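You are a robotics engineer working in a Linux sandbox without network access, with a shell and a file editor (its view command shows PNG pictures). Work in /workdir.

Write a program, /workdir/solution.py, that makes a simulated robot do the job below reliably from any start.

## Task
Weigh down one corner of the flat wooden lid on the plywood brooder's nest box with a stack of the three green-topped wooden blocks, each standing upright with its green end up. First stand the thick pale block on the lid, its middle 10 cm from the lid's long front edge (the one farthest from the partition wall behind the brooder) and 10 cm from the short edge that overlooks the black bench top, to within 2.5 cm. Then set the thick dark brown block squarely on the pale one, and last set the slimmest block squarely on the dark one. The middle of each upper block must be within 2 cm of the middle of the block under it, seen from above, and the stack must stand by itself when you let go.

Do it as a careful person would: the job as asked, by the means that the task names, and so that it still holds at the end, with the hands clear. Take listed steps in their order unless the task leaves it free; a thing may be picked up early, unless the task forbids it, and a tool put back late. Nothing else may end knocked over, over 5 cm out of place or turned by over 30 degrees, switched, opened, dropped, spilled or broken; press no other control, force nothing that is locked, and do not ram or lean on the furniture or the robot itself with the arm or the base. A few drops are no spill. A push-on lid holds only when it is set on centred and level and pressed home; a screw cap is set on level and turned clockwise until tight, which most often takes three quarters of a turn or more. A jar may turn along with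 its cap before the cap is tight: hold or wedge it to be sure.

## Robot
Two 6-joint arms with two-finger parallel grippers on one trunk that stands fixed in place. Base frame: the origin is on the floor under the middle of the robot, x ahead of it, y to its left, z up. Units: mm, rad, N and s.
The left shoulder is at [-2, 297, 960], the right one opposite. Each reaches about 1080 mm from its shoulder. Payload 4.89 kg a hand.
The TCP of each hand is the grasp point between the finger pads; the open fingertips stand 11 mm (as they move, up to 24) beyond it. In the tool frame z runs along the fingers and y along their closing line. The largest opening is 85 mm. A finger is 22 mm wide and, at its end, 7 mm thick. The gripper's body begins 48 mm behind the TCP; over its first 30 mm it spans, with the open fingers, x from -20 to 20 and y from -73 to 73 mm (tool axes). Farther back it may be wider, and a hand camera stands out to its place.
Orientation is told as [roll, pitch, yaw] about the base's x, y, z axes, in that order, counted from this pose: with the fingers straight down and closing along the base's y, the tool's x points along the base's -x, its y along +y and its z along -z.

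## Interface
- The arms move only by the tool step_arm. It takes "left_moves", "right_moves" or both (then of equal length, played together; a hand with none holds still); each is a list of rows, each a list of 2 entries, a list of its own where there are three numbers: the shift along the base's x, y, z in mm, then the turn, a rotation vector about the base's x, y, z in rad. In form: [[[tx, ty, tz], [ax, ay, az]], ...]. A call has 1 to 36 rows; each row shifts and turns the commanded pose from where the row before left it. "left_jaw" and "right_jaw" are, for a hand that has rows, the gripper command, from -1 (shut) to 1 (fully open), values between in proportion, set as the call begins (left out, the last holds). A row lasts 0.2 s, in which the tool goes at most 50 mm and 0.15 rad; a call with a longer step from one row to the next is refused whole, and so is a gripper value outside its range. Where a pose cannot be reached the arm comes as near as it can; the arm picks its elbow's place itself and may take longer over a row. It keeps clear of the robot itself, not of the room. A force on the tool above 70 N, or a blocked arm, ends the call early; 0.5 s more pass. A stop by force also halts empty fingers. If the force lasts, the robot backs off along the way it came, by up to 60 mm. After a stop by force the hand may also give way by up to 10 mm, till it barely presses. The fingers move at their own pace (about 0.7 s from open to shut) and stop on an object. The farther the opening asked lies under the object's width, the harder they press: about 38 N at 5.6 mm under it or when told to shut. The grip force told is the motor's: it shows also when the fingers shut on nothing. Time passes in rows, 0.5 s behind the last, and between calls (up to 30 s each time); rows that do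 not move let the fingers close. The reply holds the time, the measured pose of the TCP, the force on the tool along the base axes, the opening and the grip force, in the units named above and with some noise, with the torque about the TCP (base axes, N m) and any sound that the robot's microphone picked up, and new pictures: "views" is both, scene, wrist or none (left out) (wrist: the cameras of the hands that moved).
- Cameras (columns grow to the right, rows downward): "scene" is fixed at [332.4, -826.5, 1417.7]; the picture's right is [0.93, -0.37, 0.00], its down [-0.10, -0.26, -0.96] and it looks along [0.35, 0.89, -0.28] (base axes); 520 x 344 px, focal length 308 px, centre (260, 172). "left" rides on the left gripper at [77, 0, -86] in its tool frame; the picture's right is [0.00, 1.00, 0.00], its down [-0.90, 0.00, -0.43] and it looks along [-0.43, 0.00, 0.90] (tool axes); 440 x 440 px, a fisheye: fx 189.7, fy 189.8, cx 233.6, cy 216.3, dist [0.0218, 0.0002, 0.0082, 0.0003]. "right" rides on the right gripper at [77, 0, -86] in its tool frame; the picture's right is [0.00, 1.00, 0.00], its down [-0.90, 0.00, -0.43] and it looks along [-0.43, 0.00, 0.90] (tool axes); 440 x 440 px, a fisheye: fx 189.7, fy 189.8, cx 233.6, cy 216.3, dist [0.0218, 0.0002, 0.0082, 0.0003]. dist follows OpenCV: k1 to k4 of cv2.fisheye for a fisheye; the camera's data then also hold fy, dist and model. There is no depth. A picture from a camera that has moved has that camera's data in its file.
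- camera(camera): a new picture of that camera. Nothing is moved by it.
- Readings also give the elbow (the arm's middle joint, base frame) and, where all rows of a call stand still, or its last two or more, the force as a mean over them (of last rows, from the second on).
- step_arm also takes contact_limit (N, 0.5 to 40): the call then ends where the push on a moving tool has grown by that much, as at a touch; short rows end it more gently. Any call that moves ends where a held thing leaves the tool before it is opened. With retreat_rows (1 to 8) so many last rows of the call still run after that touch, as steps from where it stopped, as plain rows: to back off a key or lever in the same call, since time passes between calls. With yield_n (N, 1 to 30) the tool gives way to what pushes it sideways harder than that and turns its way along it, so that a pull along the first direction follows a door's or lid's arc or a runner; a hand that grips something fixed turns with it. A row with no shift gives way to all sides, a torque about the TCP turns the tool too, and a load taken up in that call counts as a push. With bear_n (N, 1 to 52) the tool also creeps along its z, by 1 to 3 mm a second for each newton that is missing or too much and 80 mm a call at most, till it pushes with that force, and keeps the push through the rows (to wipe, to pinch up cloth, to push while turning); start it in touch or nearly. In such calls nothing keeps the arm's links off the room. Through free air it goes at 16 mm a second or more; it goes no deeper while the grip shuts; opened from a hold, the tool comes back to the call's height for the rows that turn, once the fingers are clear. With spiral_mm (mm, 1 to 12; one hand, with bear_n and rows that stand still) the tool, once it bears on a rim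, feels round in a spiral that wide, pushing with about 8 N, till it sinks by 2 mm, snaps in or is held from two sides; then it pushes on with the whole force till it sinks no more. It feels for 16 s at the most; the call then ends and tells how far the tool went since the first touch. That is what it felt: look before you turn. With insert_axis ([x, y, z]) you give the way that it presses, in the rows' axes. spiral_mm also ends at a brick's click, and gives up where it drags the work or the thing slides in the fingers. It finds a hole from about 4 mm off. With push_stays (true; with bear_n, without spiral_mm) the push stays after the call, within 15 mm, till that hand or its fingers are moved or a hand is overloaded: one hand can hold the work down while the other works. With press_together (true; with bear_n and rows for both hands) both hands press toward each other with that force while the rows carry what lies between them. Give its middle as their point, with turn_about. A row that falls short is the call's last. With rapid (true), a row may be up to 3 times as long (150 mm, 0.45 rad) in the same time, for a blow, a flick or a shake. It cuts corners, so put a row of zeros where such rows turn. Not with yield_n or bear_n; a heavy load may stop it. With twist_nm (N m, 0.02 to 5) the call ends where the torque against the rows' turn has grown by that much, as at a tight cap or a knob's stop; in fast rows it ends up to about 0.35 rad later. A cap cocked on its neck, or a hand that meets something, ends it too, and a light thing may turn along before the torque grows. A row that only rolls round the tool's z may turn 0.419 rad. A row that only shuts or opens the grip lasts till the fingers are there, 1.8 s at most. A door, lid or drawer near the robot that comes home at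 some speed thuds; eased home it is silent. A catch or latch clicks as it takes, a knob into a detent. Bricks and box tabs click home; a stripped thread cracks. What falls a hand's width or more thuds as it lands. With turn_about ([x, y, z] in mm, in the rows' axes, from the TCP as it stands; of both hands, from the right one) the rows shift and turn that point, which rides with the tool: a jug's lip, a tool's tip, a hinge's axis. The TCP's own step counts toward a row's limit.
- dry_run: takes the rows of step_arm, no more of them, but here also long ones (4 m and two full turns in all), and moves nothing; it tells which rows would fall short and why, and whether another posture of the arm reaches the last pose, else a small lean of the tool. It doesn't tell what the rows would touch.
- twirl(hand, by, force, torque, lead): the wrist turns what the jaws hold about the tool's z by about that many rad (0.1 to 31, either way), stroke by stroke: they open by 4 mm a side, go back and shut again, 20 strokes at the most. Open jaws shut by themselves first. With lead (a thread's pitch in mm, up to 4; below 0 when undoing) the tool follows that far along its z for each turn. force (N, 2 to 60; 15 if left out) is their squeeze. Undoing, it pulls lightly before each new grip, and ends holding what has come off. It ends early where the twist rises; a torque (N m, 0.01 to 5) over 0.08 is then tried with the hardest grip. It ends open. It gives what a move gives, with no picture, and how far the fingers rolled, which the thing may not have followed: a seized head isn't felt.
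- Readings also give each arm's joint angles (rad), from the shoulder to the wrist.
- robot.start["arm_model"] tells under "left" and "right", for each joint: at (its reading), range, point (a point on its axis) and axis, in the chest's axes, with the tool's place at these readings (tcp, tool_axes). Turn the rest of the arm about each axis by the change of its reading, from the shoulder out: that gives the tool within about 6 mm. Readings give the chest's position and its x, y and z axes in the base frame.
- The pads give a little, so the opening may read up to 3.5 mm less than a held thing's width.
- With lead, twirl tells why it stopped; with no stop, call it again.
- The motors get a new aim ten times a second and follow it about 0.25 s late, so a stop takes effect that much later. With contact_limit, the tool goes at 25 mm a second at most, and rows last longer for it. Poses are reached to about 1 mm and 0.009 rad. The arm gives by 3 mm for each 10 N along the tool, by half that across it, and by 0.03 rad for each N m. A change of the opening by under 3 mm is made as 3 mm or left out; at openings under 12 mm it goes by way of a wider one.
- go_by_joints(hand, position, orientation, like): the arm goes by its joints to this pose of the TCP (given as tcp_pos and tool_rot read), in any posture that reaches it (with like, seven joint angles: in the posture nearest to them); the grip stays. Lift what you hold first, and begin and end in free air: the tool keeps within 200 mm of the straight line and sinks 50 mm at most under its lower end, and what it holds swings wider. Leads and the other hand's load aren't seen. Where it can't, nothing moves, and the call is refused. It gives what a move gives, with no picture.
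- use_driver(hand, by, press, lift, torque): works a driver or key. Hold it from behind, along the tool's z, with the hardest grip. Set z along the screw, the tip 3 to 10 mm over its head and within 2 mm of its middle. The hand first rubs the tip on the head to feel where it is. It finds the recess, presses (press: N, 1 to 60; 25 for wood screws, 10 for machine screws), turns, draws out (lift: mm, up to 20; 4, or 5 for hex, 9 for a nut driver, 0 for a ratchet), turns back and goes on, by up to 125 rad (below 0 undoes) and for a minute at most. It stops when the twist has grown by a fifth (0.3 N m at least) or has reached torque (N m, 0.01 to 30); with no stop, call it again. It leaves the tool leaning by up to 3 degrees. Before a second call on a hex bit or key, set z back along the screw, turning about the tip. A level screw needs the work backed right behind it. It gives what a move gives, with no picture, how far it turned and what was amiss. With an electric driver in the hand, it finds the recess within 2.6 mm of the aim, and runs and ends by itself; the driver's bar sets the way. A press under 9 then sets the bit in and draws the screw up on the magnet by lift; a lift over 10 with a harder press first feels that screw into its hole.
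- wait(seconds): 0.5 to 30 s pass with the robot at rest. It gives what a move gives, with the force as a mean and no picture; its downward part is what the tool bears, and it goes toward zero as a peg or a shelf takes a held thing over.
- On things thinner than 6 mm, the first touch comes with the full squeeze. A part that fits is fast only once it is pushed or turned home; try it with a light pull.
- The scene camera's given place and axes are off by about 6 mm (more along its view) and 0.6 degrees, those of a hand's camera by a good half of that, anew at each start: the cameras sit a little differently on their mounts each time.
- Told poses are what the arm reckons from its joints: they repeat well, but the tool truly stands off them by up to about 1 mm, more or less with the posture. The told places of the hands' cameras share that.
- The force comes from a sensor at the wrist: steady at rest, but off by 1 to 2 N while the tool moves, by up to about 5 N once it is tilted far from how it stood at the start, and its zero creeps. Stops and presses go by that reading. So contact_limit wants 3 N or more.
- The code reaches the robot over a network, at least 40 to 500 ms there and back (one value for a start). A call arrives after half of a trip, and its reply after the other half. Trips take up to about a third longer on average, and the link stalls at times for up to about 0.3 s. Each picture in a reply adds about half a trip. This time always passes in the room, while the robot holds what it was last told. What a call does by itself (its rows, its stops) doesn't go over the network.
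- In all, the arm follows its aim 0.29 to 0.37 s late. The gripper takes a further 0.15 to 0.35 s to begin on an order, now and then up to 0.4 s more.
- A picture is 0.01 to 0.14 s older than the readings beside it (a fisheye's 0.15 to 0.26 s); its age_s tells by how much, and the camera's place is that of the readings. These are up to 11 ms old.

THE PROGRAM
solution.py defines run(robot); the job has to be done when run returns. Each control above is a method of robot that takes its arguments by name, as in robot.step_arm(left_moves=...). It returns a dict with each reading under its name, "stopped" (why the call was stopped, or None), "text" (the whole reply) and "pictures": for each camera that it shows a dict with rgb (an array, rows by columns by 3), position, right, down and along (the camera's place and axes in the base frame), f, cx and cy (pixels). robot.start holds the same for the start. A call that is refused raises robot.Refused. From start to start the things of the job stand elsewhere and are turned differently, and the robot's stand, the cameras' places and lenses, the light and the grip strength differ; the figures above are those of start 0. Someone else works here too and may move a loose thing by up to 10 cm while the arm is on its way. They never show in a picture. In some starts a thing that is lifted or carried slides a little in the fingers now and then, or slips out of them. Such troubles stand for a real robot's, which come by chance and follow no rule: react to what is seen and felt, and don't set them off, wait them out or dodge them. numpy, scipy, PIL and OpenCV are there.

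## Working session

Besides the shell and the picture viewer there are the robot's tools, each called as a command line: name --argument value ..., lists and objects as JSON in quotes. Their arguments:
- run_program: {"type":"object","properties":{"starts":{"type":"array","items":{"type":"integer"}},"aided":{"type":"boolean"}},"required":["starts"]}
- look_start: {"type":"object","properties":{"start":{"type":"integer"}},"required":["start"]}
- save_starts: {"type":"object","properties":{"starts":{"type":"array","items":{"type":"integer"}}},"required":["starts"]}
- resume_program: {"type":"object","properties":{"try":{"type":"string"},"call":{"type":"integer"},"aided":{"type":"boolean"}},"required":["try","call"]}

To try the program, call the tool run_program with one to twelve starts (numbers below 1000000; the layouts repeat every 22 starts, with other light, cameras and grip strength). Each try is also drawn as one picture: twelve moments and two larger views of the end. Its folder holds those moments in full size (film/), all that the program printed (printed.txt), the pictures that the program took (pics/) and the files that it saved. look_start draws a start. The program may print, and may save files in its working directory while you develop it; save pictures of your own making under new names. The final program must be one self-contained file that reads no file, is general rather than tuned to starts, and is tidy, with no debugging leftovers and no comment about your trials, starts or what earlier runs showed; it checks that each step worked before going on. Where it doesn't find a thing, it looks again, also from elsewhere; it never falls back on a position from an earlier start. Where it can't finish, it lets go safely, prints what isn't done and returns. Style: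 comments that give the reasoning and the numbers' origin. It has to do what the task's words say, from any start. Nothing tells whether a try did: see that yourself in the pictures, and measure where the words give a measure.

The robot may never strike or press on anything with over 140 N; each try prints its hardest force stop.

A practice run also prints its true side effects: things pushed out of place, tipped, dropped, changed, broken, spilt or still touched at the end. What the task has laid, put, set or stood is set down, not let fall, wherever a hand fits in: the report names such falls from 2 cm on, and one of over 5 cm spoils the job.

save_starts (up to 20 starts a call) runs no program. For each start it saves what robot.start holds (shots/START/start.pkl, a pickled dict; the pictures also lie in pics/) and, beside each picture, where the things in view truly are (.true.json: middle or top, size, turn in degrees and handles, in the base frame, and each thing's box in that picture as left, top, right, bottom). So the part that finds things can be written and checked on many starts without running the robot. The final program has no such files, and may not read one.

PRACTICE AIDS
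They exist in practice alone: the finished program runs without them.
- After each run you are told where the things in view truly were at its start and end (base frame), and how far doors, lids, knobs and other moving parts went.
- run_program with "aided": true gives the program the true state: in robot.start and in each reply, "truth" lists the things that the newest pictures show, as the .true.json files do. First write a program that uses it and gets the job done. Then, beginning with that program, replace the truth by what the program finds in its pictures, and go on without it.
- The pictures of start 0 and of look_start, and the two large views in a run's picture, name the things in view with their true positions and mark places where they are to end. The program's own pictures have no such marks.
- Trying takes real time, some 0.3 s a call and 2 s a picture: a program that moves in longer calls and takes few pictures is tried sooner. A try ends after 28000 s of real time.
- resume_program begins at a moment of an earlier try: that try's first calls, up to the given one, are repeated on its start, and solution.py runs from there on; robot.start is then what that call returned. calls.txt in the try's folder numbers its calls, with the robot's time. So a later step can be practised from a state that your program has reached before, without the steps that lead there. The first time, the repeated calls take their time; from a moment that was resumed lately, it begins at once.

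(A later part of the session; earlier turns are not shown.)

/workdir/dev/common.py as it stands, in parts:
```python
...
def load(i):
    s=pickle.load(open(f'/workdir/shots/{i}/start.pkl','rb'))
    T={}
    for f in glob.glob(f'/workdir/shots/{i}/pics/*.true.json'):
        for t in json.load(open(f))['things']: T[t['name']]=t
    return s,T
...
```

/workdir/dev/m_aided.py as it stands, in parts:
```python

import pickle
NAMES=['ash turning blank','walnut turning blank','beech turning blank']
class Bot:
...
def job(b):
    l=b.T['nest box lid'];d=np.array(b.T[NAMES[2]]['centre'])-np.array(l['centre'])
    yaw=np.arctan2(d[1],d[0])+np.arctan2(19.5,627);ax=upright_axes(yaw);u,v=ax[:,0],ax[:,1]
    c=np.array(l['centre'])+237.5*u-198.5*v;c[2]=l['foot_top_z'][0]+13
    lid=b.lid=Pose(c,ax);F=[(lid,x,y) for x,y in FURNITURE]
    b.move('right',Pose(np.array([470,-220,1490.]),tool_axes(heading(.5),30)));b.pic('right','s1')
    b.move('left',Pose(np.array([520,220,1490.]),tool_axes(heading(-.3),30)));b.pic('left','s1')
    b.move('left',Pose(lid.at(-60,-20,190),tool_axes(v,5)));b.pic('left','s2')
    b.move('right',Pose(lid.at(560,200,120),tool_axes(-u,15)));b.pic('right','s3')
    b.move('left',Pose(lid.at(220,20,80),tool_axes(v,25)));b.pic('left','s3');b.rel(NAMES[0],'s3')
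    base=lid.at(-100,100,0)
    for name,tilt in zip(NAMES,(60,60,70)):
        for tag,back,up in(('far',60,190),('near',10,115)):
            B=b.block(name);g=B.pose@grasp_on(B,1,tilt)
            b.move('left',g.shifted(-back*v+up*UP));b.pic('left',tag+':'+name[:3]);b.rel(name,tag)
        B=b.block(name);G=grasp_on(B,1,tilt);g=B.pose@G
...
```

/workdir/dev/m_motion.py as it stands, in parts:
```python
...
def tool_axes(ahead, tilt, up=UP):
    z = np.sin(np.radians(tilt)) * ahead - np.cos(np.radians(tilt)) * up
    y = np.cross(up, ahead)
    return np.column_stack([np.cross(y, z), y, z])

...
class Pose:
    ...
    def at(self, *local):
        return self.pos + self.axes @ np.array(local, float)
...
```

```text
truly, at the end (base frame, mm): ash turning blank middle [630.0, -14.0, 925.0], turned -124.0 degrees; nest box lid middle [954.0, 222.0, 1199.0], turned -135.0 degrees; walnut turning blank middle [579.0, -126.0, 927.0], turned -130.0 degrees; beech turning blank middle [498.0, -209.0, 924.0], turned -135.0 degrees; brooder door middle [744.0, -277.0, 1230.0], slid to 199.4 (shut 0.0, open 250.0); brooder door bolt middle [666.0, -327.0, 1109.0], slid to 0.0 (shut 0.0, open 22.0); vice jaw middle [621.0, 112.0, 814.0], slid to 96.0 (shut 0.0, open 100.0); plywood brooder middle [909.0, -103.0, 1191.0], turned -135.0 degrees; vice handle middle [605.0, 129.0, 740.0], turned to 4320.0 degrees (shut 0.0, open 4500.0)
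truly, parts that move: brooder door slides from 0 (shut) to 250 (open) mm: 199.4 at the start, 199.4 to 199.4 on the way, 199.4 at the end; brooder door bolt slides from 0 (shut) to 22 (open) mm: 0 at the start, 0 to 0 on the way, 0 at the end; vice jaw slides from 0 (shut) to 100 (open) mm: 96 at the start, 96 to 96 on the way, 96 at the end; vice handle turns from 0 (shut) to 4500 (open) degrees: 4320 at the start, 4320 to 4320 on the way, 4320 at the end
left t 7.3 err [-15.4  -2.9   9.7] None F [0.3, 0.4, 0.4] open 85.1 0.0 {'left hand out of reach, approached as far as the arm can': 'row 6 (row 6: joint 3 at its end (1 is at the shoulder); short by 18.0 mm and 0.07 rad)'}
 right t 9.6 err [-0.5  0.8 -0.3] None F [1.0, 0.5, 0.8] open 85.1 0.0 {}
 left t 12.5 err [-0.5 -0.5  0.5] None F [0.8, 0.4, 0.3] open 85.1 0.1 {}
   REL s3 ash [ -76.  160. -348.] loc [ 144.  180. -268.] -135.0 0
 left t 14.8 err [0.3 0.5 0.8] None F [1.5, -0.1, 0.2] open 85.1 0.1 {}
   REL far ash [   1.   82. -222.] loc [ 144.  180. -268.] -135.0 0
 left t 16.5 err [-0.2  0.2 -0.6] None F [1.2, -0.4, 0.3] open 85.1 0.1 {}
   REL near ash [   0.   32. -145.] loc [ 144.  180. -268.] -135.0 0
clear 25.871025870725937
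 left t 18.1 err [ 0.1 -0.4 -0.5] None F [1.8, -0.5, 0.0] open 85.1 0.1 {}
 left t 19.7 err [0.7 0.4 0.1] None F [1.5, -0.7, 0.3] open 85.1 0.0 {}
close left t 21.7 err [-1.  -0.1 -0.2] None F [1.3, 0.2, 0.5] open 71.5 44.0 {}
   REL held0 ash [ -1.  22. -31.] loc [ 144.  180. -268.] -135.0 0
carry left t 23.2 err [0.6 0.4 0.3] None F [2.1, -0.6, -3.8] open 71.5 44.5 {}
   REL held1 ash [ -1.  21. -31.] loc [ 143.  180. -228.] -135.0 1
carry left t 25.3 err [ 2.000e-01  1.000e-01 -2.097e+02] stopped in row 5 (left hand): the held thing left the tool; the commanded pose is now the measured one F [1.8, -0.6, -0.5] open 23.7 1.9 {'stopped in row 5 (left hand)': 'the held thing left the tool; the commanded pose is now the measured one'}
   REL held2 ash [  14.  -24. -186.] loc [ 158.  135. -268.] -124.0 0
t: 25.3
left_tcp_pos: [657.0, -20.7, 1111.3]
left_tool_rot: [0.0, -1.045, -0.789]
left_wrist_force: [1.8, -0.6, -0.5]
left_wrist_torque: [0.02, -0.04, 0.0]
left_opening: 23.7
left_grasp_force: 1.9
left_joint angles: [0.323, 0.326, 0.0, 1.822, 3.143, 1.171, -0.246]
left_elbow: [187.0, 370.0, 1363.0]
right_tcp_pos: [392.5, -343.8, 1312.5]
right_tool_rot: [0.005, -0.264, 0.785]
right_wrist_force: [1.3, -1.0, 0.7]
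right_wrist_torque: [0.11, 0.17, 0.05]
right_opening: 85.1
right_grasp_force: 0.1
right_joint angles: [-0.374, -0.445, 0.0, 1.503, 1.161, 1.328, -1.147]
right_elbow: [-108.1, -347.0, 1342.9]
left joints allow a turn about the tool's z of: [2.793, -3.316]
chest position: [0.1, 0.1, 959.9]
chest axes: [[1.0, 0.0, 0.0], [0.0, 1.0, 0.0], [0.0, 0.0, 1.0]]
stopped in row 5 (left hand): the held thing left the tool; the commanded pose is now the measured one
   REL LOST ash [  14.  -24. -186.] loc [ 158.  135. -268.] -124.0 0

start 7: the program ran to its end; ended at 113 s after 81 calls; force stops 0; side effects: none; picture: runs/004_start7/film.png
truly, at the start (base frame, mm): ash turning blank middle [736.0, 38.0, 925.0], turned -129.0 degrees; nest box lid middle [990.0, 325.0, 1200.0], turned -129.0 degrees; walnut turning blank middle [657.0, -59.0, 928.0], turned -129.0 degrees; beech turning blank middle [581.0, -152.0, 924.0], turned -129.0 degrees
truly, at the end (base frame, mm): ash turning blank middle [827.0, 279.0, 1245.0], turned -129.0 degrees; nest box lid middle [990.0, 325.0, 1200.0], turned -129.0 degrees; walnut turning blank middle [828.0, 278.0, 1351.0], turned -129.0 degrees; beech turning blank middle [829.0, 276.0, 1455.0], turned -129.0 degrees
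truly, parts that move: brooder door slides from 0 (shut) to 250 (open) mm: 199.4 at the start, 199.4 to 199.4 on the way, 199.4 at the end; brooder door bolt slides from 0 (shut) to 22 (open) mm: 0 at the start, 0 to 0 on the way, 0 at the end; vice jaw slides from 0 (shut) to 100 (open) mm: 96 at the start, 96 to 96 on the way, 96 at the end; vice handle turns from 0 (shut) to 4500 (open) degrees: 4320 at the start, 4320 to 4320 on the way, 4320 at the end
: [0.38, 0.73, 0.41]}
 left t 71.5 err [-0.2 -0.  -0.1] None F [0.4, 0.2, -1.3] open 85.1 0.1 {}
 left t 73.1 err [-0.8  0.9 -0.7] None F [-0.3, 0.7, -1.6] open 85.1 0.0 {}
   REL after wal [   1.  123. -182.] loc [-99. 102. 158.] -129.0 0
 left t 75.9 err [ 0.4 -0.6  0.8] None F [0.0, 0.6, -1.0] open 85.1 0.0 {}
 left t 78.7 err [-0.7  0.3 -0.2] None F [-0.3, 1.2, -1.1] open 85.1 0.0 {}
   REL far bee [  -0.   72. -217.] loc [ 391.  179. -269.] -129.0 0
 left t 80.3 err [ 0.4  0.2 -0.1] None F [0.0, 1.4, -1.3] open 85.1 0.0 {}
   REL near bee [   0.   21. -142.] loc [ 391.  179. -269.] -129.0 0
clear 10.530048356522002
 left t 81.7 err [-0.1  0.6  0.3] None F [-0.1, 0.6, -1.2] open 85.1 0.0 {}
 left t 83.5 err [-0.3 -0.5 -0.1] None F [-0.2, 1.2, -1.4] open 85.1 0.1 {}
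close left t 85.2 err [ 0.5  0.2 -0.4] None F [0.3, 0.6, -0.5] open 54.1 20.9 {}
   REL held0 bee [  1.  12. -27.] loc [ 391.  180. -269.] -130.0 0
carry left t 86.8 err [ 0.1 -0.4  0.6] None F [0.3, 1.0, -3.5] open 54.1 20.8 {}
   REL held1 bee [  1.  12. -27.] loc [ 392.  180. -228.] -130.0 1
carry left t 90.6 err [-0.3 -0.2 -0.8] None F [-0.5, 1.3, -3.5] open 54.1 20.5 {}
   REL held2 bee [  0.  12. -26.] loc [391. 180.  99.] -129.0 0
carry left t 95.0 err [ 0.7 -0.8  0.3] None F [-0.2, 0.9, -3.6] open 54.1 20.7 {}
   REL held3 bee [  0.  12. -26.] loc [ 31. 104. 288.] -130.0 1
carry left t 97.2 err [0.1 0.  0.8] None F [0.3, 0.9, -3.4] open 54.1 20.7 {}
   REL held4 bee [  0.  13. -27.] loc [-99. 103. 283.] -129.0 0
down left t 101.8 err [ 0.2 -0.4  7.3] stopped in row 18 (left hand): the force on the tool changed by as much as was asked; the commanded pose now lies on the row's line, as far along as the tool got F [0.4, 1.1, -0.7] open 54.1 21.1 {'stopped in row 18 (left hand)': "the force on the tool changed by as much as was asked; the commanded pose now lies on the row's line, as far along as the tool got"}
   REL down bee [  1.  13. -26.] loc [-98. 104. 262.] -129.0 0
 left t 103.6 err [-0.2  0.2  0. ] None F [-0.1, 0.8, -1.1] open 85.1 0.0 {'left_mean force': [0.01, 0.94, -1.01], 'right_mean force': [0.48, 0.83, 0.25]}
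 left t 105.3 err [0.7 0.5 0.1] None F [0.1, 0.8, -1.4] open 85.1 0.0 {}
 left t 107.1 err [-0.5 -1.   0.3] None F [0.2, 0.8, -0.3] open 85.1 0.1 {}
   REL after bee [  -0.  203. -177.] loc [-98. 104. 262.] -129.0 0
 left t 110.1 err [ 0.1  0.8 -0.4] None F [0.6, 1.0, -0.9] open 85.1 0.1 {}
 right t 112.9 err [-0.1 -0.1 -0.2] None F [2.0, 4.9, -0.1] open 85.1 0.0 {}

start 8: the program ran to its end; ended at 127 s after 81 calls; force stops 0; side effects: none; picture: runs/004_start8/film.png
truly, at the start (base frame, mm): ash turning blank middle [727.0, -15.0, 929.0], turned -130.0 degrees; nest box lid middle [984.0, 268.0, 1203.0], turned -130.0 degrees; walnut turning blank middle [647.0, -112.0, 931.0], turned -130.0 degrees; beech turning blank middle [570.0, -204.0, 927.0], turned -130.0 degrees
truly, at the end (base frame, mm): ash turning blank middle [819.0, 225.0, 1248.0], turned -129.0 degrees; nest box lid middle [984.0, 268.0, 1203.0], turned -130.0 degrees; walnut turning blank middle [818.0, 225.0, 1354.0], turned -129.0 degrees; beech turning blank middle [817.0, 225.0, 1458.0], turned -130.0 degrees
truly, parts that move: brooder door slides from 0 (shut) to 250 (open) mm: 199.4 at the start, 199.4 to 199.4 on the way, 199.4 at the end; brooder door bolt slides from 0 (shut) to 22 (open) mm: 0 at the start, 0 to 0 on the way, 0 at the end; vice jaw slides from 0 (shut) to 100 (open) mm: 96 at the start, 96 to 96 on the way, 96 at the end; vice handle turns from 0 (shut) to 4500 (open) degrees: 4320 at the start, 4320 to 4320 on the way, 4320 at the end
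 -0.6]}
 left t 78.8 err [-0.4 -0.3  0.3] None F [-2.1, -2.0, 1.5] open 85.1 0.0 {}
 left t 80.6 err [ 0.3 -0.1 -1. ] None F [-2.6, -1.3, 0.8] open 85.1 0.0 {}
   REL after wal [   0.  120. -183.] loc [-99.  98. 158.] -129.0 0
 left t 83.8 err [-0.1  0.4  1.1] None F [-2.6, -1.3, 1.0] open 85.1 0.0 {}
 left t 86.8 err [ 0.2 -0.2 -0.8] None F [-2.4, -1.5, 1.9] open 85.1 0.0 {}
   REL far bee [   0.   71. -216.] loc [ 390.  179. -269.] -130.0 0
 left t 88.8 err [0.1 0.1 0.4] None F [-3.2, -1.1, 1.7] open 85.1 0.2 {}
   REL near bee [   0.   21. -142.] loc [ 390.  179. -269.] -130.0 0
clear 10.528537691425754
 left t 90.7 err [0.  0.3 0.1] None F [-2.9, -1.6, 2.0] open 85.1 0.1 {}
 left t 92.6 err [ 0.   0.2 -0.4] None F [-2.4, -1.6, 1.6] open 85.1 0.1 {}
close left t 94.8 err [ 0.5 -0.7  0.8] None F [-3.1, -1.7, 1.7] open 54.0 24.0 {}
   REL held0 bee [ -0.  10. -27.] loc [ 390.  179. -268.] -130.0 0
carry left t 96.7 err [-1.   0.3 -1.1] None F [-2.9, -2.0, -1.4] open 54.0 23.8 {}
   REL held1 bee [  0.  11. -27.] loc [ 391.  178. -230.] -131.0 0
carry left t 100.9 err [1.1 0.4 0.1] None F [-2.2, -1.8, -0.8] open 54.0 23.2 {}
   REL held2 bee [  0.  10. -27.] loc [389. 178.  99.] -131.0 1
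carry left t 105.7 err [0.3 0.2 0.9] None F [-2.3, -2.0, -0.9] open 54.0 24.3 {}
   REL held3 bee [  1.  10. -27.] loc [ 32.  96. 288.] -130.0 1
carry left t 108.3 err [ 0.2 -0.6  0.7] None F [-3.1, -2.4, -0.4] open 54.0 23.9 {}
   REL held4 bee [  1.  11. -28.] loc [-97.  98. 282.] -130.0 0
down left t 113.0 err [ 0.2 -0.3  8.3] stopped in row 17 (left hand): the force on the tool changed by as much as was asked; the commanded pose now lies on the row's line, as far along as the tool got F [-2.5, -1.8, 2.6] open 54.0 24.0 {'stopped in row 17 (left hand)': "the force on the tool changed by as much as was asked; the commanded pose now lies on the row's line, as far along as the tool got"}
   REL down bee [  1.  10. -27.] loc [-98.  97. 262.] -130.0 0
 left t 115.2 err [0.  0.  0.1] None F [-3.1, -1.6, 1.8] open 85.1 0.0 {'left_mean force': [-2.87, -1.47, 1.99], 'right_mean force': [-0.67, -0.53, -0.68]}
 left t 117.0 err [-0.1 -0.4 -0.1] None F [-2.7, -1.5, 1.1] open 85.1 0.0 {}
 left t 119.0 err [-0.1  0.2 -0.5] None F [-2.9, -1.7, 1.2] open 85.1 0.2 {}
   REL after bee [   1.  200. -177.] loc [-98.  97. 262.] -130.0 0
 left t 122.4 err [-0.2 -0.4  0.3] None F [-1.7, -1.8, 1.4] open 85.1 0.0 {}
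 right t 126.3 err [ 0.6 -0.8  0.5] None F [-2.3, -1.9, -3.3] open 85.1 0.1 {}

start 9: the program ran to its end; ended at 109 s after 81 calls; force stops 0; side effects: none; picture: runs/004_start9/film.png
truly, at the start (base frame, mm): ash turning blank middle [616.0, -24.0, 933.0], turned -139.0 degrees; nest box lid middle [915.0, 215.0, 1207.0], turned -139.0 degrees; walnut turning blank middle [521.0, -106.0, 935.0], turned -139.0 degrees; beech turning blank middle [431.0, -185.0, 931.0], turned -139.0 degrees; brooder door middle [672.0, -269.0, 1238.0], slid to 199.4 (shut 0.0, open 250.0); brooder door bolt middle [590.0, -314.0, 1117.0], slid to 0.0 (shut 0.0, open 22.0)
truly, at the end (base frame, mm): ash turning blank middle [748.0, 199.0, 1252.0], turned -139.0 degrees; nest box lid middle [915.0, 215.0, 1207.0], turned -139.0 degrees; walnut turning blank middle [748.0, 198.0, 1358.0], turned -139.0 degrees; beech turning blank middle [748.0, 198.0, 1462.0], turned -138.0 degrees
truly, parts that move: brooder door slides from 0 (shut) to 250 (open) mm: 199.4 at the start, 199.4 to 199.4 on the way, 199.4 at the end; brooder door bolt slides from 0 (shut) to 22 (open) mm: 0 at the start, 0 to 0 on the way, 0 at the end; vice jaw slides from 0 (shut) to 100 (open) mm: 96 at the start, 96 to 96 on the way, 96 at the end; vice handle turns from 0 (shut) to 4500 (open) degrees: 4320 at the start, 4320 to 4320 on the way, 4320 at the end
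': [0.81, 0.85, -0.68]}
 left t 68.3 err [-0.2  0.6 -0.4] None F [-0.1, 2.1, -1.2] open 85.1 0.0 {}
 left t 69.9 err [-0.1 -0.3 -0.1] None F [0.1, 1.9, -1.8] open 85.1 0.0 {}
   REL after wal [   0.  121. -183.] loc [-101.  101.  158.] -139.0 0
 left t 72.7 err [-0.1  0.   0.1] None F [1.1, 2.5, -1.1] open 85.1 0.1 {}
 left t 75.5 err [ 0.1 -0.4 -0.2] None F [0.2, 2.7, -1.6] open 85.1 0.1 {}
   REL far bee [  -0.   71. -217.] loc [ 390.  179. -269.] -139.0 0
 left t 77.1 err [-0.5  0.1  0. ] None F [0.2, 3.4, -1.1] open 85.1 0.1 {}
   REL near bee [  -0.   22. -142.] loc [ 390.  179. -269.] -139.0 0
clear 10.53183133126231
 left t 78.5 err [0.1 0.4 0.3] None F [0.2, 2.4, -0.9] open 85.1 0.0 {}
 left t 80.3 err [ 0.2 -0.1  0.3] None F [0.0, 3.2, -1.0] open 85.1 0.1 {}
close left t 82.4 err [ 0.5  0.  -0.7] None F [0.0, 2.3, -1.2] open 54.1 31.5 {}
   REL held0 bee [ -0.  10. -26.] loc [ 389.  178. -269.] -139.0 0
carry left t 83.8 err [0.3 0.3 0.2] None F [0.4, 3.7, -3.9] open 54.1 31.5 {}
   REL held1 bee [ -0.  11. -25.] loc [ 389.  178. -227.] -138.0 0
carry left t 87.5 err [-0.   0.  -0.5] None F [0.7, 2.9, -4.1] open 54.1 31.3 {}
   REL held2 bee [  0.  11. -26.] loc [390. 179. 100.] -139.0 1
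carry left t 91.9 err [-0.5  0.4  0.7] None F [0.1, 3.0, -3.7] open 54.1 31.9 {}
   REL held3 bee [ -0.  11. -26.] loc [ 29. 100. 289.] -138.0 0
carry left t 94.1 err [-0.1 -0.3 -0.5] None F [-0.4, 2.8, -3.2] open 54.1 32.3 {}
   REL held4 bee [ -0.  11. -26.] loc [-101.  101.  282.] -138.0 0
down left t 98.5 err [ 0.2 -0.6  7.2] stopped in row 18 (left hand): the force on the tool changed by as much as was asked; the commanded pose now lies on the row's line, as far along as the tool got F [-0.2, 3.6, 0.0] open 54.1 31.8 {'stopped in row 18 (left hand)': "the force on the tool changed by as much as was asked; the commanded pose now lies on the row's line, as far along as the tool got"}
   REL down bee [ -0.  11. -26.] loc [-101.  101.  262.] -138.0 0
 left t 100.1 err [0. 0. 0.] None F [-0.2, 3.2, -1.3] open 85.1 0.1 {'left_mean force': [-0.22, 3.14, -1.16], 'right_mean force': [0.77, 0.44, -0.6]}
 left t 101.7 err [-0.1  0.1 -0.1] None F [0.2, 2.9, -1.7] open 85.1 0.1 {}
 left t 103.4 err [-0.3  0.4 -0.1] None F [0.1, 2.7, -1.5] open 85.1 0.0 {}
   REL after bee [  -0.  201. -176.] loc [-101.  101.  262.] -138.0 0
 left t 106.4 err [0.3 0.3 0.2] None F [0.2, 1.9, -0.8] open 85.1 0.0 {}
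 right t 109.2 err [-0.6  0.2  0.4] None F [3.3, 4.0, -4.9] open 85.1 0.1 {}

start 10: the program ran to its end; ended at 120 s after 81 calls; force stops 0; side effects: none; picture: runs/004_start10/film.png
truly, at the start (base frame, mm): ash turning blank middle [668.0, 103.0, 924.0], turned -128.0 degrees; nest box lid middle [918.0, 393.0, 1198.0], turned -128.0 degrees; walnut turning blank middle [591.0, 5.0, 926.0], turned -128.0 degrees; beech turning blank middle [516.0, -89.0, 923.0], turned -128.0 degrees; brooder door middle [769.0, -128.0, 1229.0], slid to 199.4 (shut 0.0, open 250.0); brooder door bolt middle [697.0, -187.0, 1108.0], slid to 0.0 (shut 0.0, open 22.0)
truly, at the end (base frame, mm): ash turning blank middle [756.0, 346.0, 1244.0], turned -129.0 degrees; nest box lid middle [918.0, 393.0, 1198.0], turned -128.0 degrees; walnut turning blank middle [755.0, 345.0, 1349.0], turned -129.0 degrees; beech turning blank middle [755.0, 344.0, 1454.0], turned -129.0 degrees
truly, parts that move: brooder door slides from 0 (shut) to 250 (open) mm: 199.4 at the start, 199.4 to 199.4 on the way, 199.4 at the end; brooder door bolt slides from 0 (shut) to 22 (open) mm: 0 at the start, 0 to 0 on the way, 0 at the end; vice jaw slides from 0 (shut) to 100 (open) mm: 96 at the start, 96 to 96 on the way, 96 at the end; vice handle turns from 0 (shut) to 4500 (open) degrees: 4320 at the start, 4320 to 4320 on the way, 4320 at the end
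rce': [-0.23, 0.28, -0.97]}
 left t 75.2 err [-0.2 -0.6 -0.2] None F [0.5, 0.6, -1.0] open 85.2 0.0 {}
 left t 77.0 err [ 0.7 -0.1 -0.7] None F [0.6, 0.7, -1.3] open 85.2 0.2 {}
   REL after wal [   2.  120. -183.] loc [-99. 100. 157.] -129.0 0
 left t 80.0 err [-0.6  1.   0.2] None F [0.2, 0.4, -0.7] open 85.2 0.0 {}
 left t 82.9 err [ 0.2 -0.1 -0.5] None F [0.3, 0.8, -1.0] open 85.2 0.1 {}
   REL far bee [   0.   71. -216.] loc [ 390.  179. -269.] -128.0 0
 left t 84.8 err [-0.4 -0.4  0.6] None F [0.2, 1.1, -0.6] open 85.2 0.1 {}
   REL near bee [  -1.   21. -142.] loc [ 390.  179. -269.] -128.0 0
clear 9.529443278473536
 left t 86.5 err [ 0.2  0.8 -0.2] None F [0.6, 0.5, -0.4] open 85.2 0.1 {}
 left t 88.2 err [-0.1 -0.2  0.5] None F [0.5, 0.8, -0.7] open 85.2 0.1 {}
close left t 90.4 err [ 0.1 -0.   0.5] None F [1.1, 0.4, -0.2] open 54.1 33.1 {}
   REL held0 bee [  1.  12. -26.] loc [ 391.  180. -269.] -129.0 0
carry left t 92.1 err [ 0.4 -0.5 -0.6] None F [0.2, 0.4, -3.1] open 54.1 32.9 {}
   REL held1 bee [ -0.  12. -26.] loc [ 390.  180. -230.] -128.0 0
carry left t 96.1 err [ 0.4 -0.5 -0.3] None F [0.3, 0.9, -3.3] open 54.1 32.9 {}
   REL held2 bee [  1.  11. -27.] loc [391. 180.  99.] -128.0 0
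carry left t 100.8 err [-1.  -0.5 -0.5] None F [0.6, 0.4, -2.7] open 54.1 32.8 {}
   REL held3 bee [  0.  11. -26.] loc [ 32.  99. 286.] -128.0 0
carry left t 103.3 err [ 0.5 -0.3  0.5] None F [0.2, 0.4, -3.0] open 54.1 32.2 {}
   REL held4 bee [  0.  12. -28.] loc [-99. 101. 281.] -129.0 0
down left t 107.9 err [0.5 0.2 8.3] stopped in row 17 (left hand): the force on the tool changed by as much as was asked; the commanded pose now lies on the row's line, as far along as the tool got F [0.0, 1.0, -1.2] open 54.1 32.9 {'stopped in row 17 (left hand)': "the force on the tool changed by as much as was asked; the commanded pose now lies on the row's line, as far along as the tool got"}
   REL down bee [  1.  12. -26.] loc [-98. 100. 262.] -129.0 0
 left t 109.7 err [0. 0. 0.] None F [0.2, 1.0, -1.1] open 85.2 0.0 {'left_mean force': [0.18, 1.0, -1.27], 'right_mean force': [-0.12, -0.01, -1.03]}
 left t 111.4 err [ 0.3 -1.  -0.1] None F [0.3, 0.3, -0.9] open 85.2 0.0 {}
 left t 113.5 err [-0.2  1.   0.3] None F [0.4, 0.8, -1.2] open 85.2 0.0 {}
   REL after bee [   2.  202. -177.] loc [-98. 100. 262.] -129.0 0
 left t 116.8 err [-0.4 -0.4  0. ] None F [0.3, 1.3, -0.6] open 85.2 0.1 {}
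 right t 119.7 err [-0.3  0.8 -0.3] None F [-1.1, 0.1, -0.4] open 85.2 0.1 {}

start 11: the program ran to its end; ended at 125 s after 81 calls; force stops 0; side effects: none; picture: runs/004_start11/film.png
truly, at the start (base frame, mm): ash turning blank middle [716.0, -20.0, 923.0], turned -131.0 degrees; nest box lid middle [982.0, 256.0, 1197.0], turned -131.0 degrees; walnut turning blank middle [634.0, -114.0, 925.0], turned -131.0 degrees; beech turning blank middle [554.0, -204.0, 921.0], turned -131.0 degrees
truly, at the end (base frame, mm): ash turning blank middle [819.0, 217.0, 1242.0], turned -131.0 degrees; nest box lid middle [982.0, 256.0, 1197.0], turned -131.0 degrees; walnut turning blank middle [818.0, 217.0, 1348.0], turned -132.0 degrees; beech turning blank middle [819.0, 219.0, 1452.0], turned -131.0 degrees
truly, parts that move: brooder door slides from 0 (shut) to 250 (open) mm: 199.4 at the start, 199.4 to 199.4 on the way, 199.4 at the end; brooder door bolt slides from 0 (shut) to 22 (open) mm: 0 at the start, 0 to 0 on the way, 0 at the end; vice jaw slides from 0 (shut) to 100 (open) mm: 96 at the start, 96 to 96 on the way, 96 at the end; vice handle turns from 0 (shut) to 4500 (open) degrees: 4320 at the start, 4320 to 4320 on the way, 4320 at the end
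  0.2 -0.3] None F [-1.7, -1.7, -1.8] open 85.2 0.0 {}
 left t 79.7 err [ 0.3 -0.  -1. ] None F [-2.3, -1.3, -2.1] open 85.2 0.2 {}
   REL after wal [   1.  120. -182.] loc [-100.  101.  158.] -132.0 0
 left t 82.9 err [-0.8  0.4  0.1] None F [-2.3, -1.3, -1.8] open 85.2 0.1 {}
 left t 85.9 err [0.4 0.3 0.2] None F [-2.5, -1.1, -1.5] open 85.2 0.2 {}
   REL far bee [   0.   71. -217.] loc [ 391.  179. -269.] -131.0 0
 left t 87.8 err [ 0.  -0.1  0. ] None F [-3.0, -0.8, -1.3] open 85.2 0.1 {}
   REL near bee [  -0.   21. -142.] loc [ 391.  179. -269.] -131.0 0
clear 10.52671921885576
 left t 89.6 err [ 0.3  0.  -0.2] None F [-2.5, -0.5, -1.6] open 85.2 0.1 {}
 left t 91.4 err [-0.  -0.2  0.6] None F [-2.1, -1.0, -1.0] open 85.2 0.0 {}
close left t 93.5 err [-0.1  0.   0. ] None F [-2.3, -1.1, -1.4] open 54.0 32.7 {}
   REL held0 bee [ -1.  12. -27.] loc [ 390.  180. -269.] -131.0 0
carry left t 95.3 err [ 0.5 -0.4 -0.3] None F [-2.1, -1.3, -4.2] open 54.0 32.9 {}
   REL held1 bee [ -1.  11. -27.] loc [ 390.  180. -229.] -131.0 0
carry left t 99.4 err [-0.3  0.3 -0.9] None F [-2.5, -1.1, -4.2] open 54.0 32.3 {}
   REL held2 bee [ -1.  12. -26.] loc [389. 179.  99.] -131.0 0
carry left t 104.2 err [-0.2 -0.2  0.2] None F [-2.8, -1.0, -3.6] open 54.0 32.3 {}
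   REL held3 bee [ -1.  11. -26.] loc [ 29. 101. 288.] -131.0 0
carry left t 106.8 err [0.5 0.6 0. ] None F [-2.3, -1.1, -4.0] open 54.0 32.3 {}
   REL held4 bee [ -1.  10. -26.] loc [-102.   99.  283.] -132.0 0
down left t 111.5 err [-0.   0.4  8. ] stopped in row 17 (left hand): the force on the tool changed by as much as was asked; the commanded pose now lies on the row's line, as far along as the tool got F [-2.3, -1.1, -1.1] open 54.0 32.6 {'stopped in row 17 (left hand)': "the force on the tool changed by as much as was asked; the commanded pose now lies on the row's line, as far along as the tool got"}
   REL down bee [ -1.  12. -27.] loc [-102.  101.  262.] -132.0 0
 left t 113.6 err [-0.1 -0.1  0. ] None F [-2.4, -1.0, -1.7] open 85.2 0.1 {'left_mean force': [-2.46, -0.92, -1.57], 'right_mean force': [-0.37, -0.51, -0.02]}
 left t 115.3 err [ 0.4 -0.1  0.4] None F [-2.1, -1.1, -2.1] open 85.2 0.1 {}
 left t 117.3 err [-0.8 -0.5 -0.6] None F [-2.7, -1.2, -2.5] open 85.2 0.1 {}
   REL after bee [  -3.  201. -176.] loc [-102.  100.  262.] -131.0 0
 left t 120.9 err [0.4 0.4 0.3] None F [-2.0, -1.1, -1.8] open 85.2 0.0 {}
 right t 124.0 err [ 0.2 -0.1  0. ] None F [-0.5, -1.5, -0.8] open 85.2 0.1 {}
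```

```bash
cd /workdir; cat > dev/slides.py <<'E'
import sys,re,glob,os,numpy as np
for d in sorted(glob.glob(f'/workdir/runs/{sys.argv[1]}_start*'),key=lambda s:int(s.split('start')[1])):
    f=d+'/log.txt' if os.path.exists(d+'/log.txt') else d+'/printed.txt'
    out=[];ref=None
    for l in open(f):
        if 'REL' not in l: continue
        w=l.split();n=np.array([float(x) for x in re.findall(r'-?\d+\.?\d*',l[l.index('['):])])
        home={'ash':145,'wal':270,'bee':390}[w[2]]
        if w[1] in('s3','far','near') and np.hypot(n[3]-home,n[4]-180)>4: out.append(l.strip())
        if w[1]=='held0':ref=n
        if w[1][:4] in('held','down','LOST') and (np.abs(n[:3]-ref[:3]).max()>2 or abs(n[7]-ref[7])>1.5):
            out.append('%s %s d=%s loc %s yaw %d tilt %d'%(w[1],w[2],n[:3]-ref[:3],n[3:6],n[6]-ref[6],n[7]));ref=n
    print(d.split('start')[1],*out,sep='\n    ' if out else '',end='\n' if out else ' ')
E
python3 dev/slides.py 004; ls runs/004_start0
python3 - <<'E'
s=open('/workdir/dev/m_aided.py').read()
s=s.replace("import pickle\n","import pickle,builtins\ndef print(*a):\n    with open('log.txt','a') as f: builtins.print(*a,file=f)\n",1)
s=s.replace("lid.at(-60,-20,190),tool_axes(v,5)","lid.at(-60,-20,150),tool_axes(v,20)")
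open('/workdir/dev/m_aided.py','w').write(s)
E
cat dev/m_motion.py dev/m_aided.py > solution.py
```

```text
0 1
    held3 ash d=[ 0. -1. -3.] loc [30. 99. 74.] yaw 0 tilt 1
    held1 wal d=[  0.  -6. -39.] loc [ 270.  175. -265.] yaw 1 tilt 0
2 3 4 5 6
    held2 ash d=[  15.  -46. -155.] loc [ 158.  135. -268.] yaw 11 tilt 0
7 8
    held2 ash d=[ 1. -2. -3.] loc [144. 179.  96.] yaw 0 tilt 2
9 10 11 calls.txt
film
film.png
log.pkl
pics
printed.txt
solution.py
```

run_program --starts '[12,13,14,15,16,17,18,19,20,21,22,23]' --aided true

```text
start 12: the program ran to its end; ended at 109 s after 81 calls; force stops 0; side effects: none; picture: runs/005_start12/film.png
truly, at the start (base frame, mm): ash turning blank middle [710.0, -148.0, 936.0], turned -138.0 degrees; nest box lid middle [1004.0, 98.0, 1210.0], turned -138.0 degrees; walnut turning blank middle [618.0, -232.0, 938.0], turned -138.0 degrees; beech turning blank middle [529.0, -313.0, 934.0], turned -138.0 degrees
truly, at the end (base frame, mm): ash turning blank middle [835.0, 77.0, 1255.0], turned -137.0 degrees; nest box lid middle [1004.0, 98.0, 1210.0], turned -138.0 degrees; walnut turning blank middle [835.0, 79.0, 1361.0], turned -137.0 degrees; beech turning blank middle [838.0, 75.0, 1465.0], turned -137.0 degrees
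truly, parts that move: brooder door slides from 0 (shut) to 250 (open) mm: 199.4 at the start, 199.4 to 199.4 on the way, 199.4 at the end; brooder door bolt slides from 0 (shut) to 22 (open) mm: 0 at the start, 0 to 0 on the way, 0 at the end; vice jaw slides from 0 (shut) to 100 (open) mm: 96 at the start, 96 to 96 on the way, 96 at the end; vice handle turns from 0 (shut) to 4500 (open) degrees: 4320 at the start, 4320 to 4320 on the way, 4320 at the end

start 13: the program ran to its end; ended at 119 s after 81 calls; force stops 0; side effects: none; picture: runs/005_start13/film.png
truly, at the start (base frame, mm): ash turning blank middle [598.0, 29.0, 934.0], turned -133.0 degrees; nest box lid middle [870.0, 299.0, 1208.0], turned -133.0 degrees; walnut turning blank middle [513.0, -63.0, 936.0], turned -133.0 degrees; beech turning blank middle [431.0, -151.0, 932.0], turned -133.0 degrees; brooder door middle [680.0, -209.0, 1239.0], slid to 199.4 (shut 0.0, open 250.0); brooder door bolt middle [603.0, -262.0, 1118.0], slid to 0.0 (shut 0.0, open 22.0)
truly, at the end (base frame, mm): ash turning blank middle [704.0, 264.0, 1253.0], turned -132.0 degrees; nest box lid middle [870.0, 299.0, 1208.0], turned -133.0 degrees; walnut turning blank middle [703.0, 265.0, 1359.0], turned -132.0 degrees; beech turning blank middle [703.0, 264.0, 1463.0], turned -133.0 degrees
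truly, parts that move: brooder door slides from 0 (shut) to 250 (open) mm: 199.4 at the start, 199.4 to 199.4 on the way, 199.4 at the end; brooder door bolt slides from 0 (shut) to 22 (open) mm: 0 at the start, 0 to 0 on the way, 0 at the end; vice jaw slides from 0 (shut) to 100 (open) mm: 96 at the start, 96 to 96 on the way, 96 at the end; vice handle turns from 0 (shut) to 4500 (open) degrees: 4320 at the start, 4320 to 4320 on the way, 4320 at the end

start 14: the program ran to its end; ended at 57 s after 48 calls; force stops 0; side effects: walnut turning blank tipped; walnut turning blank was dropped, not set down; picture: runs/005_start14/film.png
truly, at the start (base frame, mm): ash turning blank middle [703.0, -26.0, 938.0], turned -129.0 degrees; nest box lid middle [956.0, 261.0, 1213.0], turned -129.0 degrees; walnut turning blank middle [624.0, -123.0, 941.0], turned -129.0 degrees; beech turning blank middle [549.0, -217.0, 937.0], turned -129.0 degrees
truly, at the end (base frame, mm): ash turning blank middle [791.0, 216.0, 1258.0], turned -129.0 degrees; nest box lid middle [956.0, 261.0, 1213.0], turned -129.0 degrees; walnut turning blank middle [626.0, 32.0, 921.0], turned -85.0 degrees; beech turning blank middle [549.0, -217.0, 937.0], turned -129.0 degrees; brooder door bolt middle [728.0, -316.0, 1123.0], slid to 0.0 (shut 0.0, open 22.0); brooder door middle [801.0, -258.0, 1244.0], slid to 199.4 (shut 0.0, open 250.0); vice jaw middle [558.0, 140.0, 828.0], slid to 96.0 (shut 0.0, open 100.0)
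truly, parts that move: brooder door slides from 0 (shut) to 250 (open) mm: 199.4 at the start, 199.4 to 199.4 on the way, 199.4 at the end; brooder door bolt slides from 0 (shut) to 22 (open) mm: 0 at the start, 0 to 0 on the way, 0 at the end; vice jaw slides from 0 (shut) to 100 (open) mm: 96 at the start, 96 to 96 on the way, 96 at the end; vice handle turns from 0 (shut) to 4500 (open) degrees: 4320 at the start, 4320 to 4320 on the way, 4320 at the end

start 15: the program ran to its end; ended at 104 s after 81 calls; force stops 0; side effects: none; picture: runs/005_start15/film.png
truly, at the start (base frame, mm): ash turning blank middle [654.0, 8.0, 923.0], turned -138.0 degrees; nest box lid middle [949.0, 252.0, 1197.0], turned -138.0 degrees; walnut turning blank middle [561.0, -76.0, 925.0], turned -138.0 degrees; beech turning blank middle [472.0, -156.0, 922.0], turned -138.0 degrees; brooder door middle [715.0, -236.0, 1228.0], slid to 199.4 (shut 0.0, open 250.0)
truly, at the end (base frame, mm): ash turning blank middle [781.0, 232.0, 1242.0], turned -138.0 degrees; nest box lid middle [949.0, 252.0, 1197.0], turned -138.0 degrees; walnut turning blank middle [782.0, 231.0, 1348.0], turned -137.0 degrees; beech turning blank middle [782.0, 231.0, 1453.0], turned -138.0 degrees
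truly, parts that move: brooder door slides from 0 (shut) to 250 (open) mm: 199.4 at the start, 199.4 to 199.4 on the way, 199.4 at the end; brooder door bolt slides from 0 (shut) to 22 (open) mm: 0 at the start, 0 to 0 on the way, 0 at the end; vice jaw slides from 0 (shut) to 100 (open) mm: 96 at the start, 96 to 96 on the way, 96 at the end; vice handle turns from 0 (shut) to 4500 (open) degrees: 4320 at the start, 4320 to 4320 on the way, 4320 at the end

start 16: the program ran to its end; ended at 70 s after 48 calls; force stops 0; side effects: none; picture: runs/005_start16/film.png
truly, at the start (base frame, mm): ash turning blank middle [708.0, -44.0, 935.0], turned -135.0 degrees; nest box lid middle [989.0, 216.0, 1209.0], turned -135.0 degrees; walnut turning blank middle [620.0, -133.0, 937.0], turned -135.0 degrees; beech turning blank middle [535.0, -218.0, 934.0], turned -135.0 degrees
truly, at the end (base frame, mm): ash turning blank middle [819.0, 190.0, 1255.0], turned -134.0 degrees; nest box lid middle [989.0, 216.0, 1209.0], turned -135.0 degrees; walnut turning blank middle [616.0, -113.0, 937.0], turned -136.0 degrees; beech turning blank middle [535.0, -218.0, 934.0], turned -135.0 degrees; brooder door bolt middle [704.0, -336.0, 1119.0], slid to 0.0 (shut 0.0, open 22.0); brooder door middle [781.0, -285.0, 1241.0], slid to 199.4 (shut 0.0, open 250.0); vice jaw middle [574.0, 142.0, 824.0], slid to 96.0 (shut 0.0, open 100.0)
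truly, parts that move: brooder door slides from 0 (shut) to 250 (open) mm: 199.4 at the start, 199.4 to 199.4 on the way, 199.4 at the end; brooder door bolt slides from 0 (shut) to 22 (open) mm: 0 at the start, 0 to 0 on the way, 0 at the end; vice jaw slides from 0 (shut) to 100 (open) mm: 96 at the start, 96 to 96 on the way, 96 at the end; vice handle turns from 0 (shut) to 4500 (open) degrees: 4320 at the start, 4320 to 4320 on the way, 4320 at the end

start 17: the program ran to its end; ended at 104 s after 81 calls; force stops 0; side effects: none; picture: runs/005_start17/film.png
truly, at the start (base frame, mm): ash turning blank middle [690.0, 2.0, 925.0], turned -128.0 degrees; nest box lid middle [940.0, 291.0, 1200.0], turned -128.0 degrees; walnut turning blank middle [612.0, -96.0, 928.0], turned -128.0 degrees; beech turning blank middle [537.0, -190.0, 924.0], turned -128.0 degrees
truly, at the end (base frame, mm): ash turning blank middle [778.0, 244.0, 1245.0], turned -129.0 degrees; nest box lid middle [940.0, 291.0, 1200.0], turned -128.0 degrees; walnut turning blank middle [779.0, 244.0, 1350.0], turned -128.0 degrees; beech turning blank middle [780.0, 243.0, 1455.0], turned -129.0 degrees
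truly, parts that move: brooder door slides from 0 (shut) to 250 (open) mm: 199.4 at the start, 199.4 to 199.4 on the way, 199.4 at the end; brooder door bolt slides from 0 (shut) to 22 (open) mm: 0 at the start, 0 to 0 on the way, 0 at the end; vice jaw slides from 0 (shut) to 100 (open) mm: 96 at the start, 96 to 96 on the way, 96 at the end; vice handle turns from 0 (shut) to 4500 (open) degrees: 4320 at the start, 4320 to 4320 on the way, 4320 at the end

start 18: the program ran to its end; ended at 51 s after 46 calls; force stops 0; side effects: walnut turning blank is still touched; picture: runs/005_start18/film.png
truly, at the start (base frame, mm): ash turning blank middle [736.0, 59.0, 928.0], turned -133.0 degrees; nest box lid middle [1007.0, 329.0, 1203.0], turned -133.0 degrees; walnut turning blank middle [651.0, -33.0, 931.0], turned -133.0 degrees; beech turning blank middle [570.0, -121.0, 927.0], turned -133.0 degrees
truly, at the end (base frame, mm): ash turning blank middle [840.0, 295.0, 1248.0], turned -132.0 degrees; nest box lid middle [1007.0, 329.0, 1203.0], turned -133.0 degrees; walnut turning blank middle [649.0, -30.0, 930.0], turned -133.0 degrees; beech turning blank middle [570.0, -121.0, 927.0], turned -133.0 degrees; vice jaw middle [620.0, 141.0, 818.0], slid to 96.0 (shut 0.0, open 100.0); brooder door bolt middle [742.0, -233.0, 1113.0], slid to 0.0 (shut 0.0, open 22.0); vice handle middle [603.0, 156.0, 743.0], turned to 4320.0 degrees (shut 0.0, open 4500.0); brooder door middle [818.0, -179.0, 1234.0], slid to 199.4 (shut 0.0, open 250.0)
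truly, parts that move: brooder door slides from 0 (shut) to 250 (open) mm: 199.4 at the start, 199.4 to 199.4 on the way, 199.4 at the end; brooder door bolt slides from 0 (shut) to 22 (open) mm: 0 at the start, 0 to 0 on the way, 0 at the end; vice jaw slides from 0 (shut) to 100 (open) mm: 96 at the start, 96 to 96 on the way, 96 at the end; vice handle turns from 0 (shut) to 4500 (open) degrees: 4320 at the start, 4320 to 4320 on the way, 4320 at the end

start 19: the program ran to its end; ended at 131 s after 81 calls; force stops 0; side effects: none; picture: runs/005_start19/film.png
truly, at the start (base frame, mm): ash turning blank middle [733.0, -53.0, 936.0], turned -139.0 degrees; nest box lid middle [1035.0, 184.0, 1210.0], turned -139.0 degrees; walnut turning blank middle [638.0, -134.0, 938.0], turned -139.0 degrees; beech turning blank middle [547.0, -212.0, 935.0], turned -139.0 degrees
truly, at the end (base frame, mm): ash turning blank middle [865.0, 168.0, 1255.0], turned -140.0 degrees; nest box lid middle [1035.0, 184.0, 1210.0], turned -139.0 degrees; walnut turning blank middle [865.0, 166.0, 1361.0], turned -140.0 degrees; beech turning blank middle [865.0, 165.0, 1466.0], turned -140.0 degrees
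truly, parts that move: brooder door slides from 0 (shut) to 250 (open) mm: 199.4 at the start, 199.4 to 199.4 on the way, 199.4 at the end; brooder door bolt slides from 0 (shut) to 22 (open) mm: 0 at the start, 0 to 0 on the way, 0 at the end; vice jaw slides from 0 (shut) to 100 (open) mm: 96 at the start, 96 to 96 on the way, 96 at the end; vice handle turns from 0 (shut) to 4500 (open) degrees: 4320 at the start, 4320 to 4320 on the way, 4320 at the end

start 20: the program ran to its end; ended at 82 s after 71 calls; force stops 0; side effects: beech turning blank tipped; picture: runs/005_start20/film.png
truly, at the start (base frame, mm): ash turning blank middle [693.0, -87.0, 926.0], turned -140.0 degrees; nest box lid middle [998.0, 145.0, 1200.0], turned -140.0 degrees; walnut turning blank middle [597.0, -167.0, 928.0], turned -140.0 degrees; beech turning blank middle [505.0, -244.0, 925.0], turned -140.0 degrees
truly, at the end (base frame, mm): 
truly, parts that move: brooder door slides from 0 (shut) to 250 (open) mm: 199.4 at the start, 199.4 to 199.4 on the way, 199.4 at the end; brooder door bolt slides from 0 (shut) to 22 (open) mm: 0 at the start, 0 to 0 on the way, 0 at the end; vice jaw slides from 0 (shut) to 100 (open) mm: 96 at the start, 96 to 96 on the way, 96 at the end; vice handle turns from 0 (shut) to 4500 (open) degrees: 4320 at the start, 4320 to 4320 on the way, 4320 at the end

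start 21: the program ran to its end; ended at 102 s after 81 calls; force stops 0; side effects: none; picture: runs/005_start21/film.png
truly, at the start (base frame, mm): ash turning blank middle [701.0, -15.0, 935.0], turned -135.0 degrees; nest box lid middle [983.0, 244.0, 1209.0], turned -135.0 degrees; walnut turning blank middle [612.0, -103.0, 937.0], turned -135.0 degrees; beech turning blank middle [527.0, -188.0, 934.0], turned -135.0 degrees
truly, at the end (base frame, mm): ash turning blank middle [816.0, 215.0, 1255.0], turned -135.0 degrees; nest box lid middle [983.0, 244.0, 1209.0], turned -135.0 degrees; walnut turning blank middle [816.0, 215.0, 1360.0], turned -135.0 degrees; beech turning blank middle [815.0, 215.0, 1465.0], turned -135.0 degrees
truly, parts that move: brooder door slides from 0 (shut) to 250 (open) mm: 199.4 at the start, 199.4 to 199.4 on the way, 199.4 at the end; brooder door bolt slides from 0 (shut) to 22 (open) mm: 0 at the start, 0 to 0 on the way, 0 at the end; vice jaw slides from 0 (shut) to 100 (open) mm: 96 at the start, 96 to 96 on the way, 96 at the end; vice handle turns from 0 (shut) to 4500 (open) degrees: 4320 at the start, 4320 to 4320 on the way, 4320 at the end

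start 22: the program ran to its end; ended at 119 s after 71 calls; force stops 0; side effects: none; picture: runs/005_start22/film.png
truly, at the start (base frame, mm): ash turning blank middle [675.0, -117.0, 923.0], turned -141.0 degrees; nest box lid middle [984.0, 110.0, 1197.0], turned -141.0 degrees; walnut turning blank middle [578.0, -195.0, 925.0], turned -141.0 degrees; beech turning blank middle [484.0, -270.0, 922.0], turned -141.0 degrees
truly, at the end (base frame, mm): nest box lid middle [984.0, 110.0, 1197.0], turned -141.0 degrees; beech turning blank middle [483.0, -266.0, 922.0], turned -138.0 degrees; brooder door middle [722.0, -364.0, 1228.0], slid to 199.4 (shut 0.0, open 250.0); brooder door bolt middle [638.0, -406.0, 1107.0], slid to 0.0 (shut 0.0, open 22.0)
truly, parts that move: brooder door slides from 0 (shut) to 250 (open) mm: 199.4 at the start, 199.4 to 199.4 on the way, 199.4 at the end; brooder door bolt slides from 0 (shut) to 22 (open) mm: 0 at the start, 0 to 0 on the way, 0 at the end; vice jaw slides from 0 (shut) to 100 (open) mm: 96 at the start, 96 to 96 on the way, 96 at the end; vice handle turns from 0 (shut) to 4500 (open) degrees: 4320 at the start, 4320 to 4320 on the way, 4320 at the end

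start 23: the program ran to its end; ended at 108 s after 81 calls; force stops 0; side effects: none; picture: runs/005_start23/film.png
truly, at the start (base frame, mm): ash turning blank middle [685.0, 154.0, 936.0], turned -128.0 degrees; nest box lid middle [935.0, 444.0, 1210.0], turned -128.0 degrees; walnut turning blank middle [608.0, 56.0, 938.0], turned -128.0 degrees; beech turning blank middle [533.0, -38.0, 934.0], turned -128.0 degrees; brooder door middle [786.0, -77.0, 1241.0], slid to 199.4 (shut 0.0, open 250.0)
truly, at the end (base frame, mm): ash turning blank middle [772.0, 396.0, 1255.0], turned -128.0 degrees; nest box lid middle [935.0, 444.0, 1210.0], turned -128.0 degrees; walnut turning blank middle [771.0, 397.0, 1361.0], turned -128.0 degrees; beech turning blank middle [772.0, 396.0, 1465.0], turned -128.0 degrees
truly, parts that move: brooder door slides from 0 (shut) to 250 (open) mm: 199.4 at the start, 199.4 to 199.4 on the way, 199.4 at the end; brooder door bolt slides from 0 (shut) to 22 (open) mm: 0 at the start, 0 to 0 on the way, 0 at the end; vice jaw slides from 0 (shut) to 100 (open) mm: 96 at the start, 96 to 96 on the way, 96 at the end; vice handle turns from 0 (shut) to 4500 (open) degrees: 4320 at the start, 4320 to 4320 on the way, 4320 at the end
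```

```bash
cd /workdir; python3 dev/slides.py 005; grep -h "held thing" runs/005_start*/log.txt | grep carry | cut -c1-200; grep -h "reach" runs/005_start*/log.txt | cut -c1-200
python3 - <<'E'
import pickle,cv2,numpy as np
ims=[]
for i in (14,20,18):
    L=pickle.load(open(f'/workdir/runs/005_start{i}/log.pkl','rb'))
    ims.append(np.hstack([e['pic']['rgb'][:,:,::-1] for e in L[-4:]]))
L=pickle.load(open(f'/workdir/runs/005_start12/log.pkl','rb'))
ims.append(np.hstack([e['pic']['rgb'][:,:,::-1] for e in L[:4]]))
cv2.imwrite('/workdir/v/m1.png',np.vstack(ims))
E
```

```text
12
    held4 wal d=[-1. -1. -5.] loc [-101.  100.  173.] yaw 0 tilt 2
    held3 bee d=[-1.  1. -6.] loc [ 29. 100. 281.] yaw 1 tilt 2
    held4 bee d=[ 1.  0. -3.] loc [-100.   99.  273.] yaw 0 tilt 3
13 14
    held3 ash d=[ 1. -2. -3.] loc [31. 98. 72.] yaw 0 tilt 2
    held2 wal d=[-122.  -95. -206.] loc [ 147.   84. -285.] yaw 44 tilt 90
15 16
    held2 ash d=[ 1. -1. -6.] loc [145. 179.  90.] yaw 0 tilt 4
    held2 wal d=[ -11.  -16. -133.] loc [ 259.  163. -266.] yaw -1 tilt 0
17 18
    held3 ash d=[-1. -1. -4.] loc [ 30. 100.  73.] yaw 1 tilt 3
    held1 wal d=[  0.  -5. -40.] loc [ 270.  175. -265.] yaw 0 tilt 0
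19 20
    held2 ash d=[ 0. -2. -6.] loc [145. 180.  91.] yaw 0 tilt 4
    held1 bee d=[  1.  -8. -37.] loc [ 390.  170. -266.] yaw -1 tilt 8
    held2 bee d=[  -3.  155. -322.] loc [ 387.  326. -259.] yaw 3 tilt 161
21 22
    held2 ash d=[-0. -1. -4.] loc [145. 180.  93.] yaw 0 tilt 3
    held1 wal d=[ 0.  0. -4.] loc [ 269.  179. -231.] yaw 0 tilt 2
    held2 bee d=[  -2.   -3. -370.] loc [ 388.  175. -269.] yaw 3 tilt 0
23 carry left t 54.8 err [   0.6    0.6 -179.1] stopped in row 7 (left hand): the held thing left the tool; the commanded pose is now the measured one F [0.3, -0.9, -0.2] open 26.4 2.2 {'heard': 'thud', 
carry left t 65.7 err [-2.000e-01  3.000e-01 -2.323e+02] stopped in row 5 (left hand): the held thing left the tool; the commanded pose is now the measured one F [-1.1, -1.8, 1.2] open 8.4 2.3 {'stopp
carry left t 49.5 err [ 0.1 -0.1  0. ] stopped in row 2 (left hand): the held thing left the tool; the commanded pose is now the measured one F [2.0, -2.4, 1.5] open 59.2 0.1 {'stopped in row 2 (left 
carry left t 80.3 err [-0.1  0.3  0.3] stopped in row 14 (left hand): the held thing left the tool; the commanded pose is now the measured one F [-0.9, -1.4, 1.8] open 32.5 2.5 {'heard': 'thud', 'stop
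carry left t 114.8 err [-0.1 -0.1  0.6] stopped in row 14 (left hand): the held thing left the tool; the commanded pose is now the measured one F [0.5, -2.1, 0.3] open 43.7 0.1 {'heard': 'thud', 'stop
 left t 123.7 err [ 4.3 -5.7 -8.5] None F [-1.1, -3.3, -0.8] open 85.3 0.0 {'left hand out of reach, approached as far as the arm can': 'row 5 (row 5: joint 3 at its end (1 is at the shoulder); short 
 left t 101.5 err [ 2.6 -3.1 -4.7] None F [-1.8, 0.4, -2.7] open 85.3 0.0 {'left hand out of reach, approached as far as the arm can': 'row 5 (row 5: joint 3 at its end (1 is at the shoulder); short b
```

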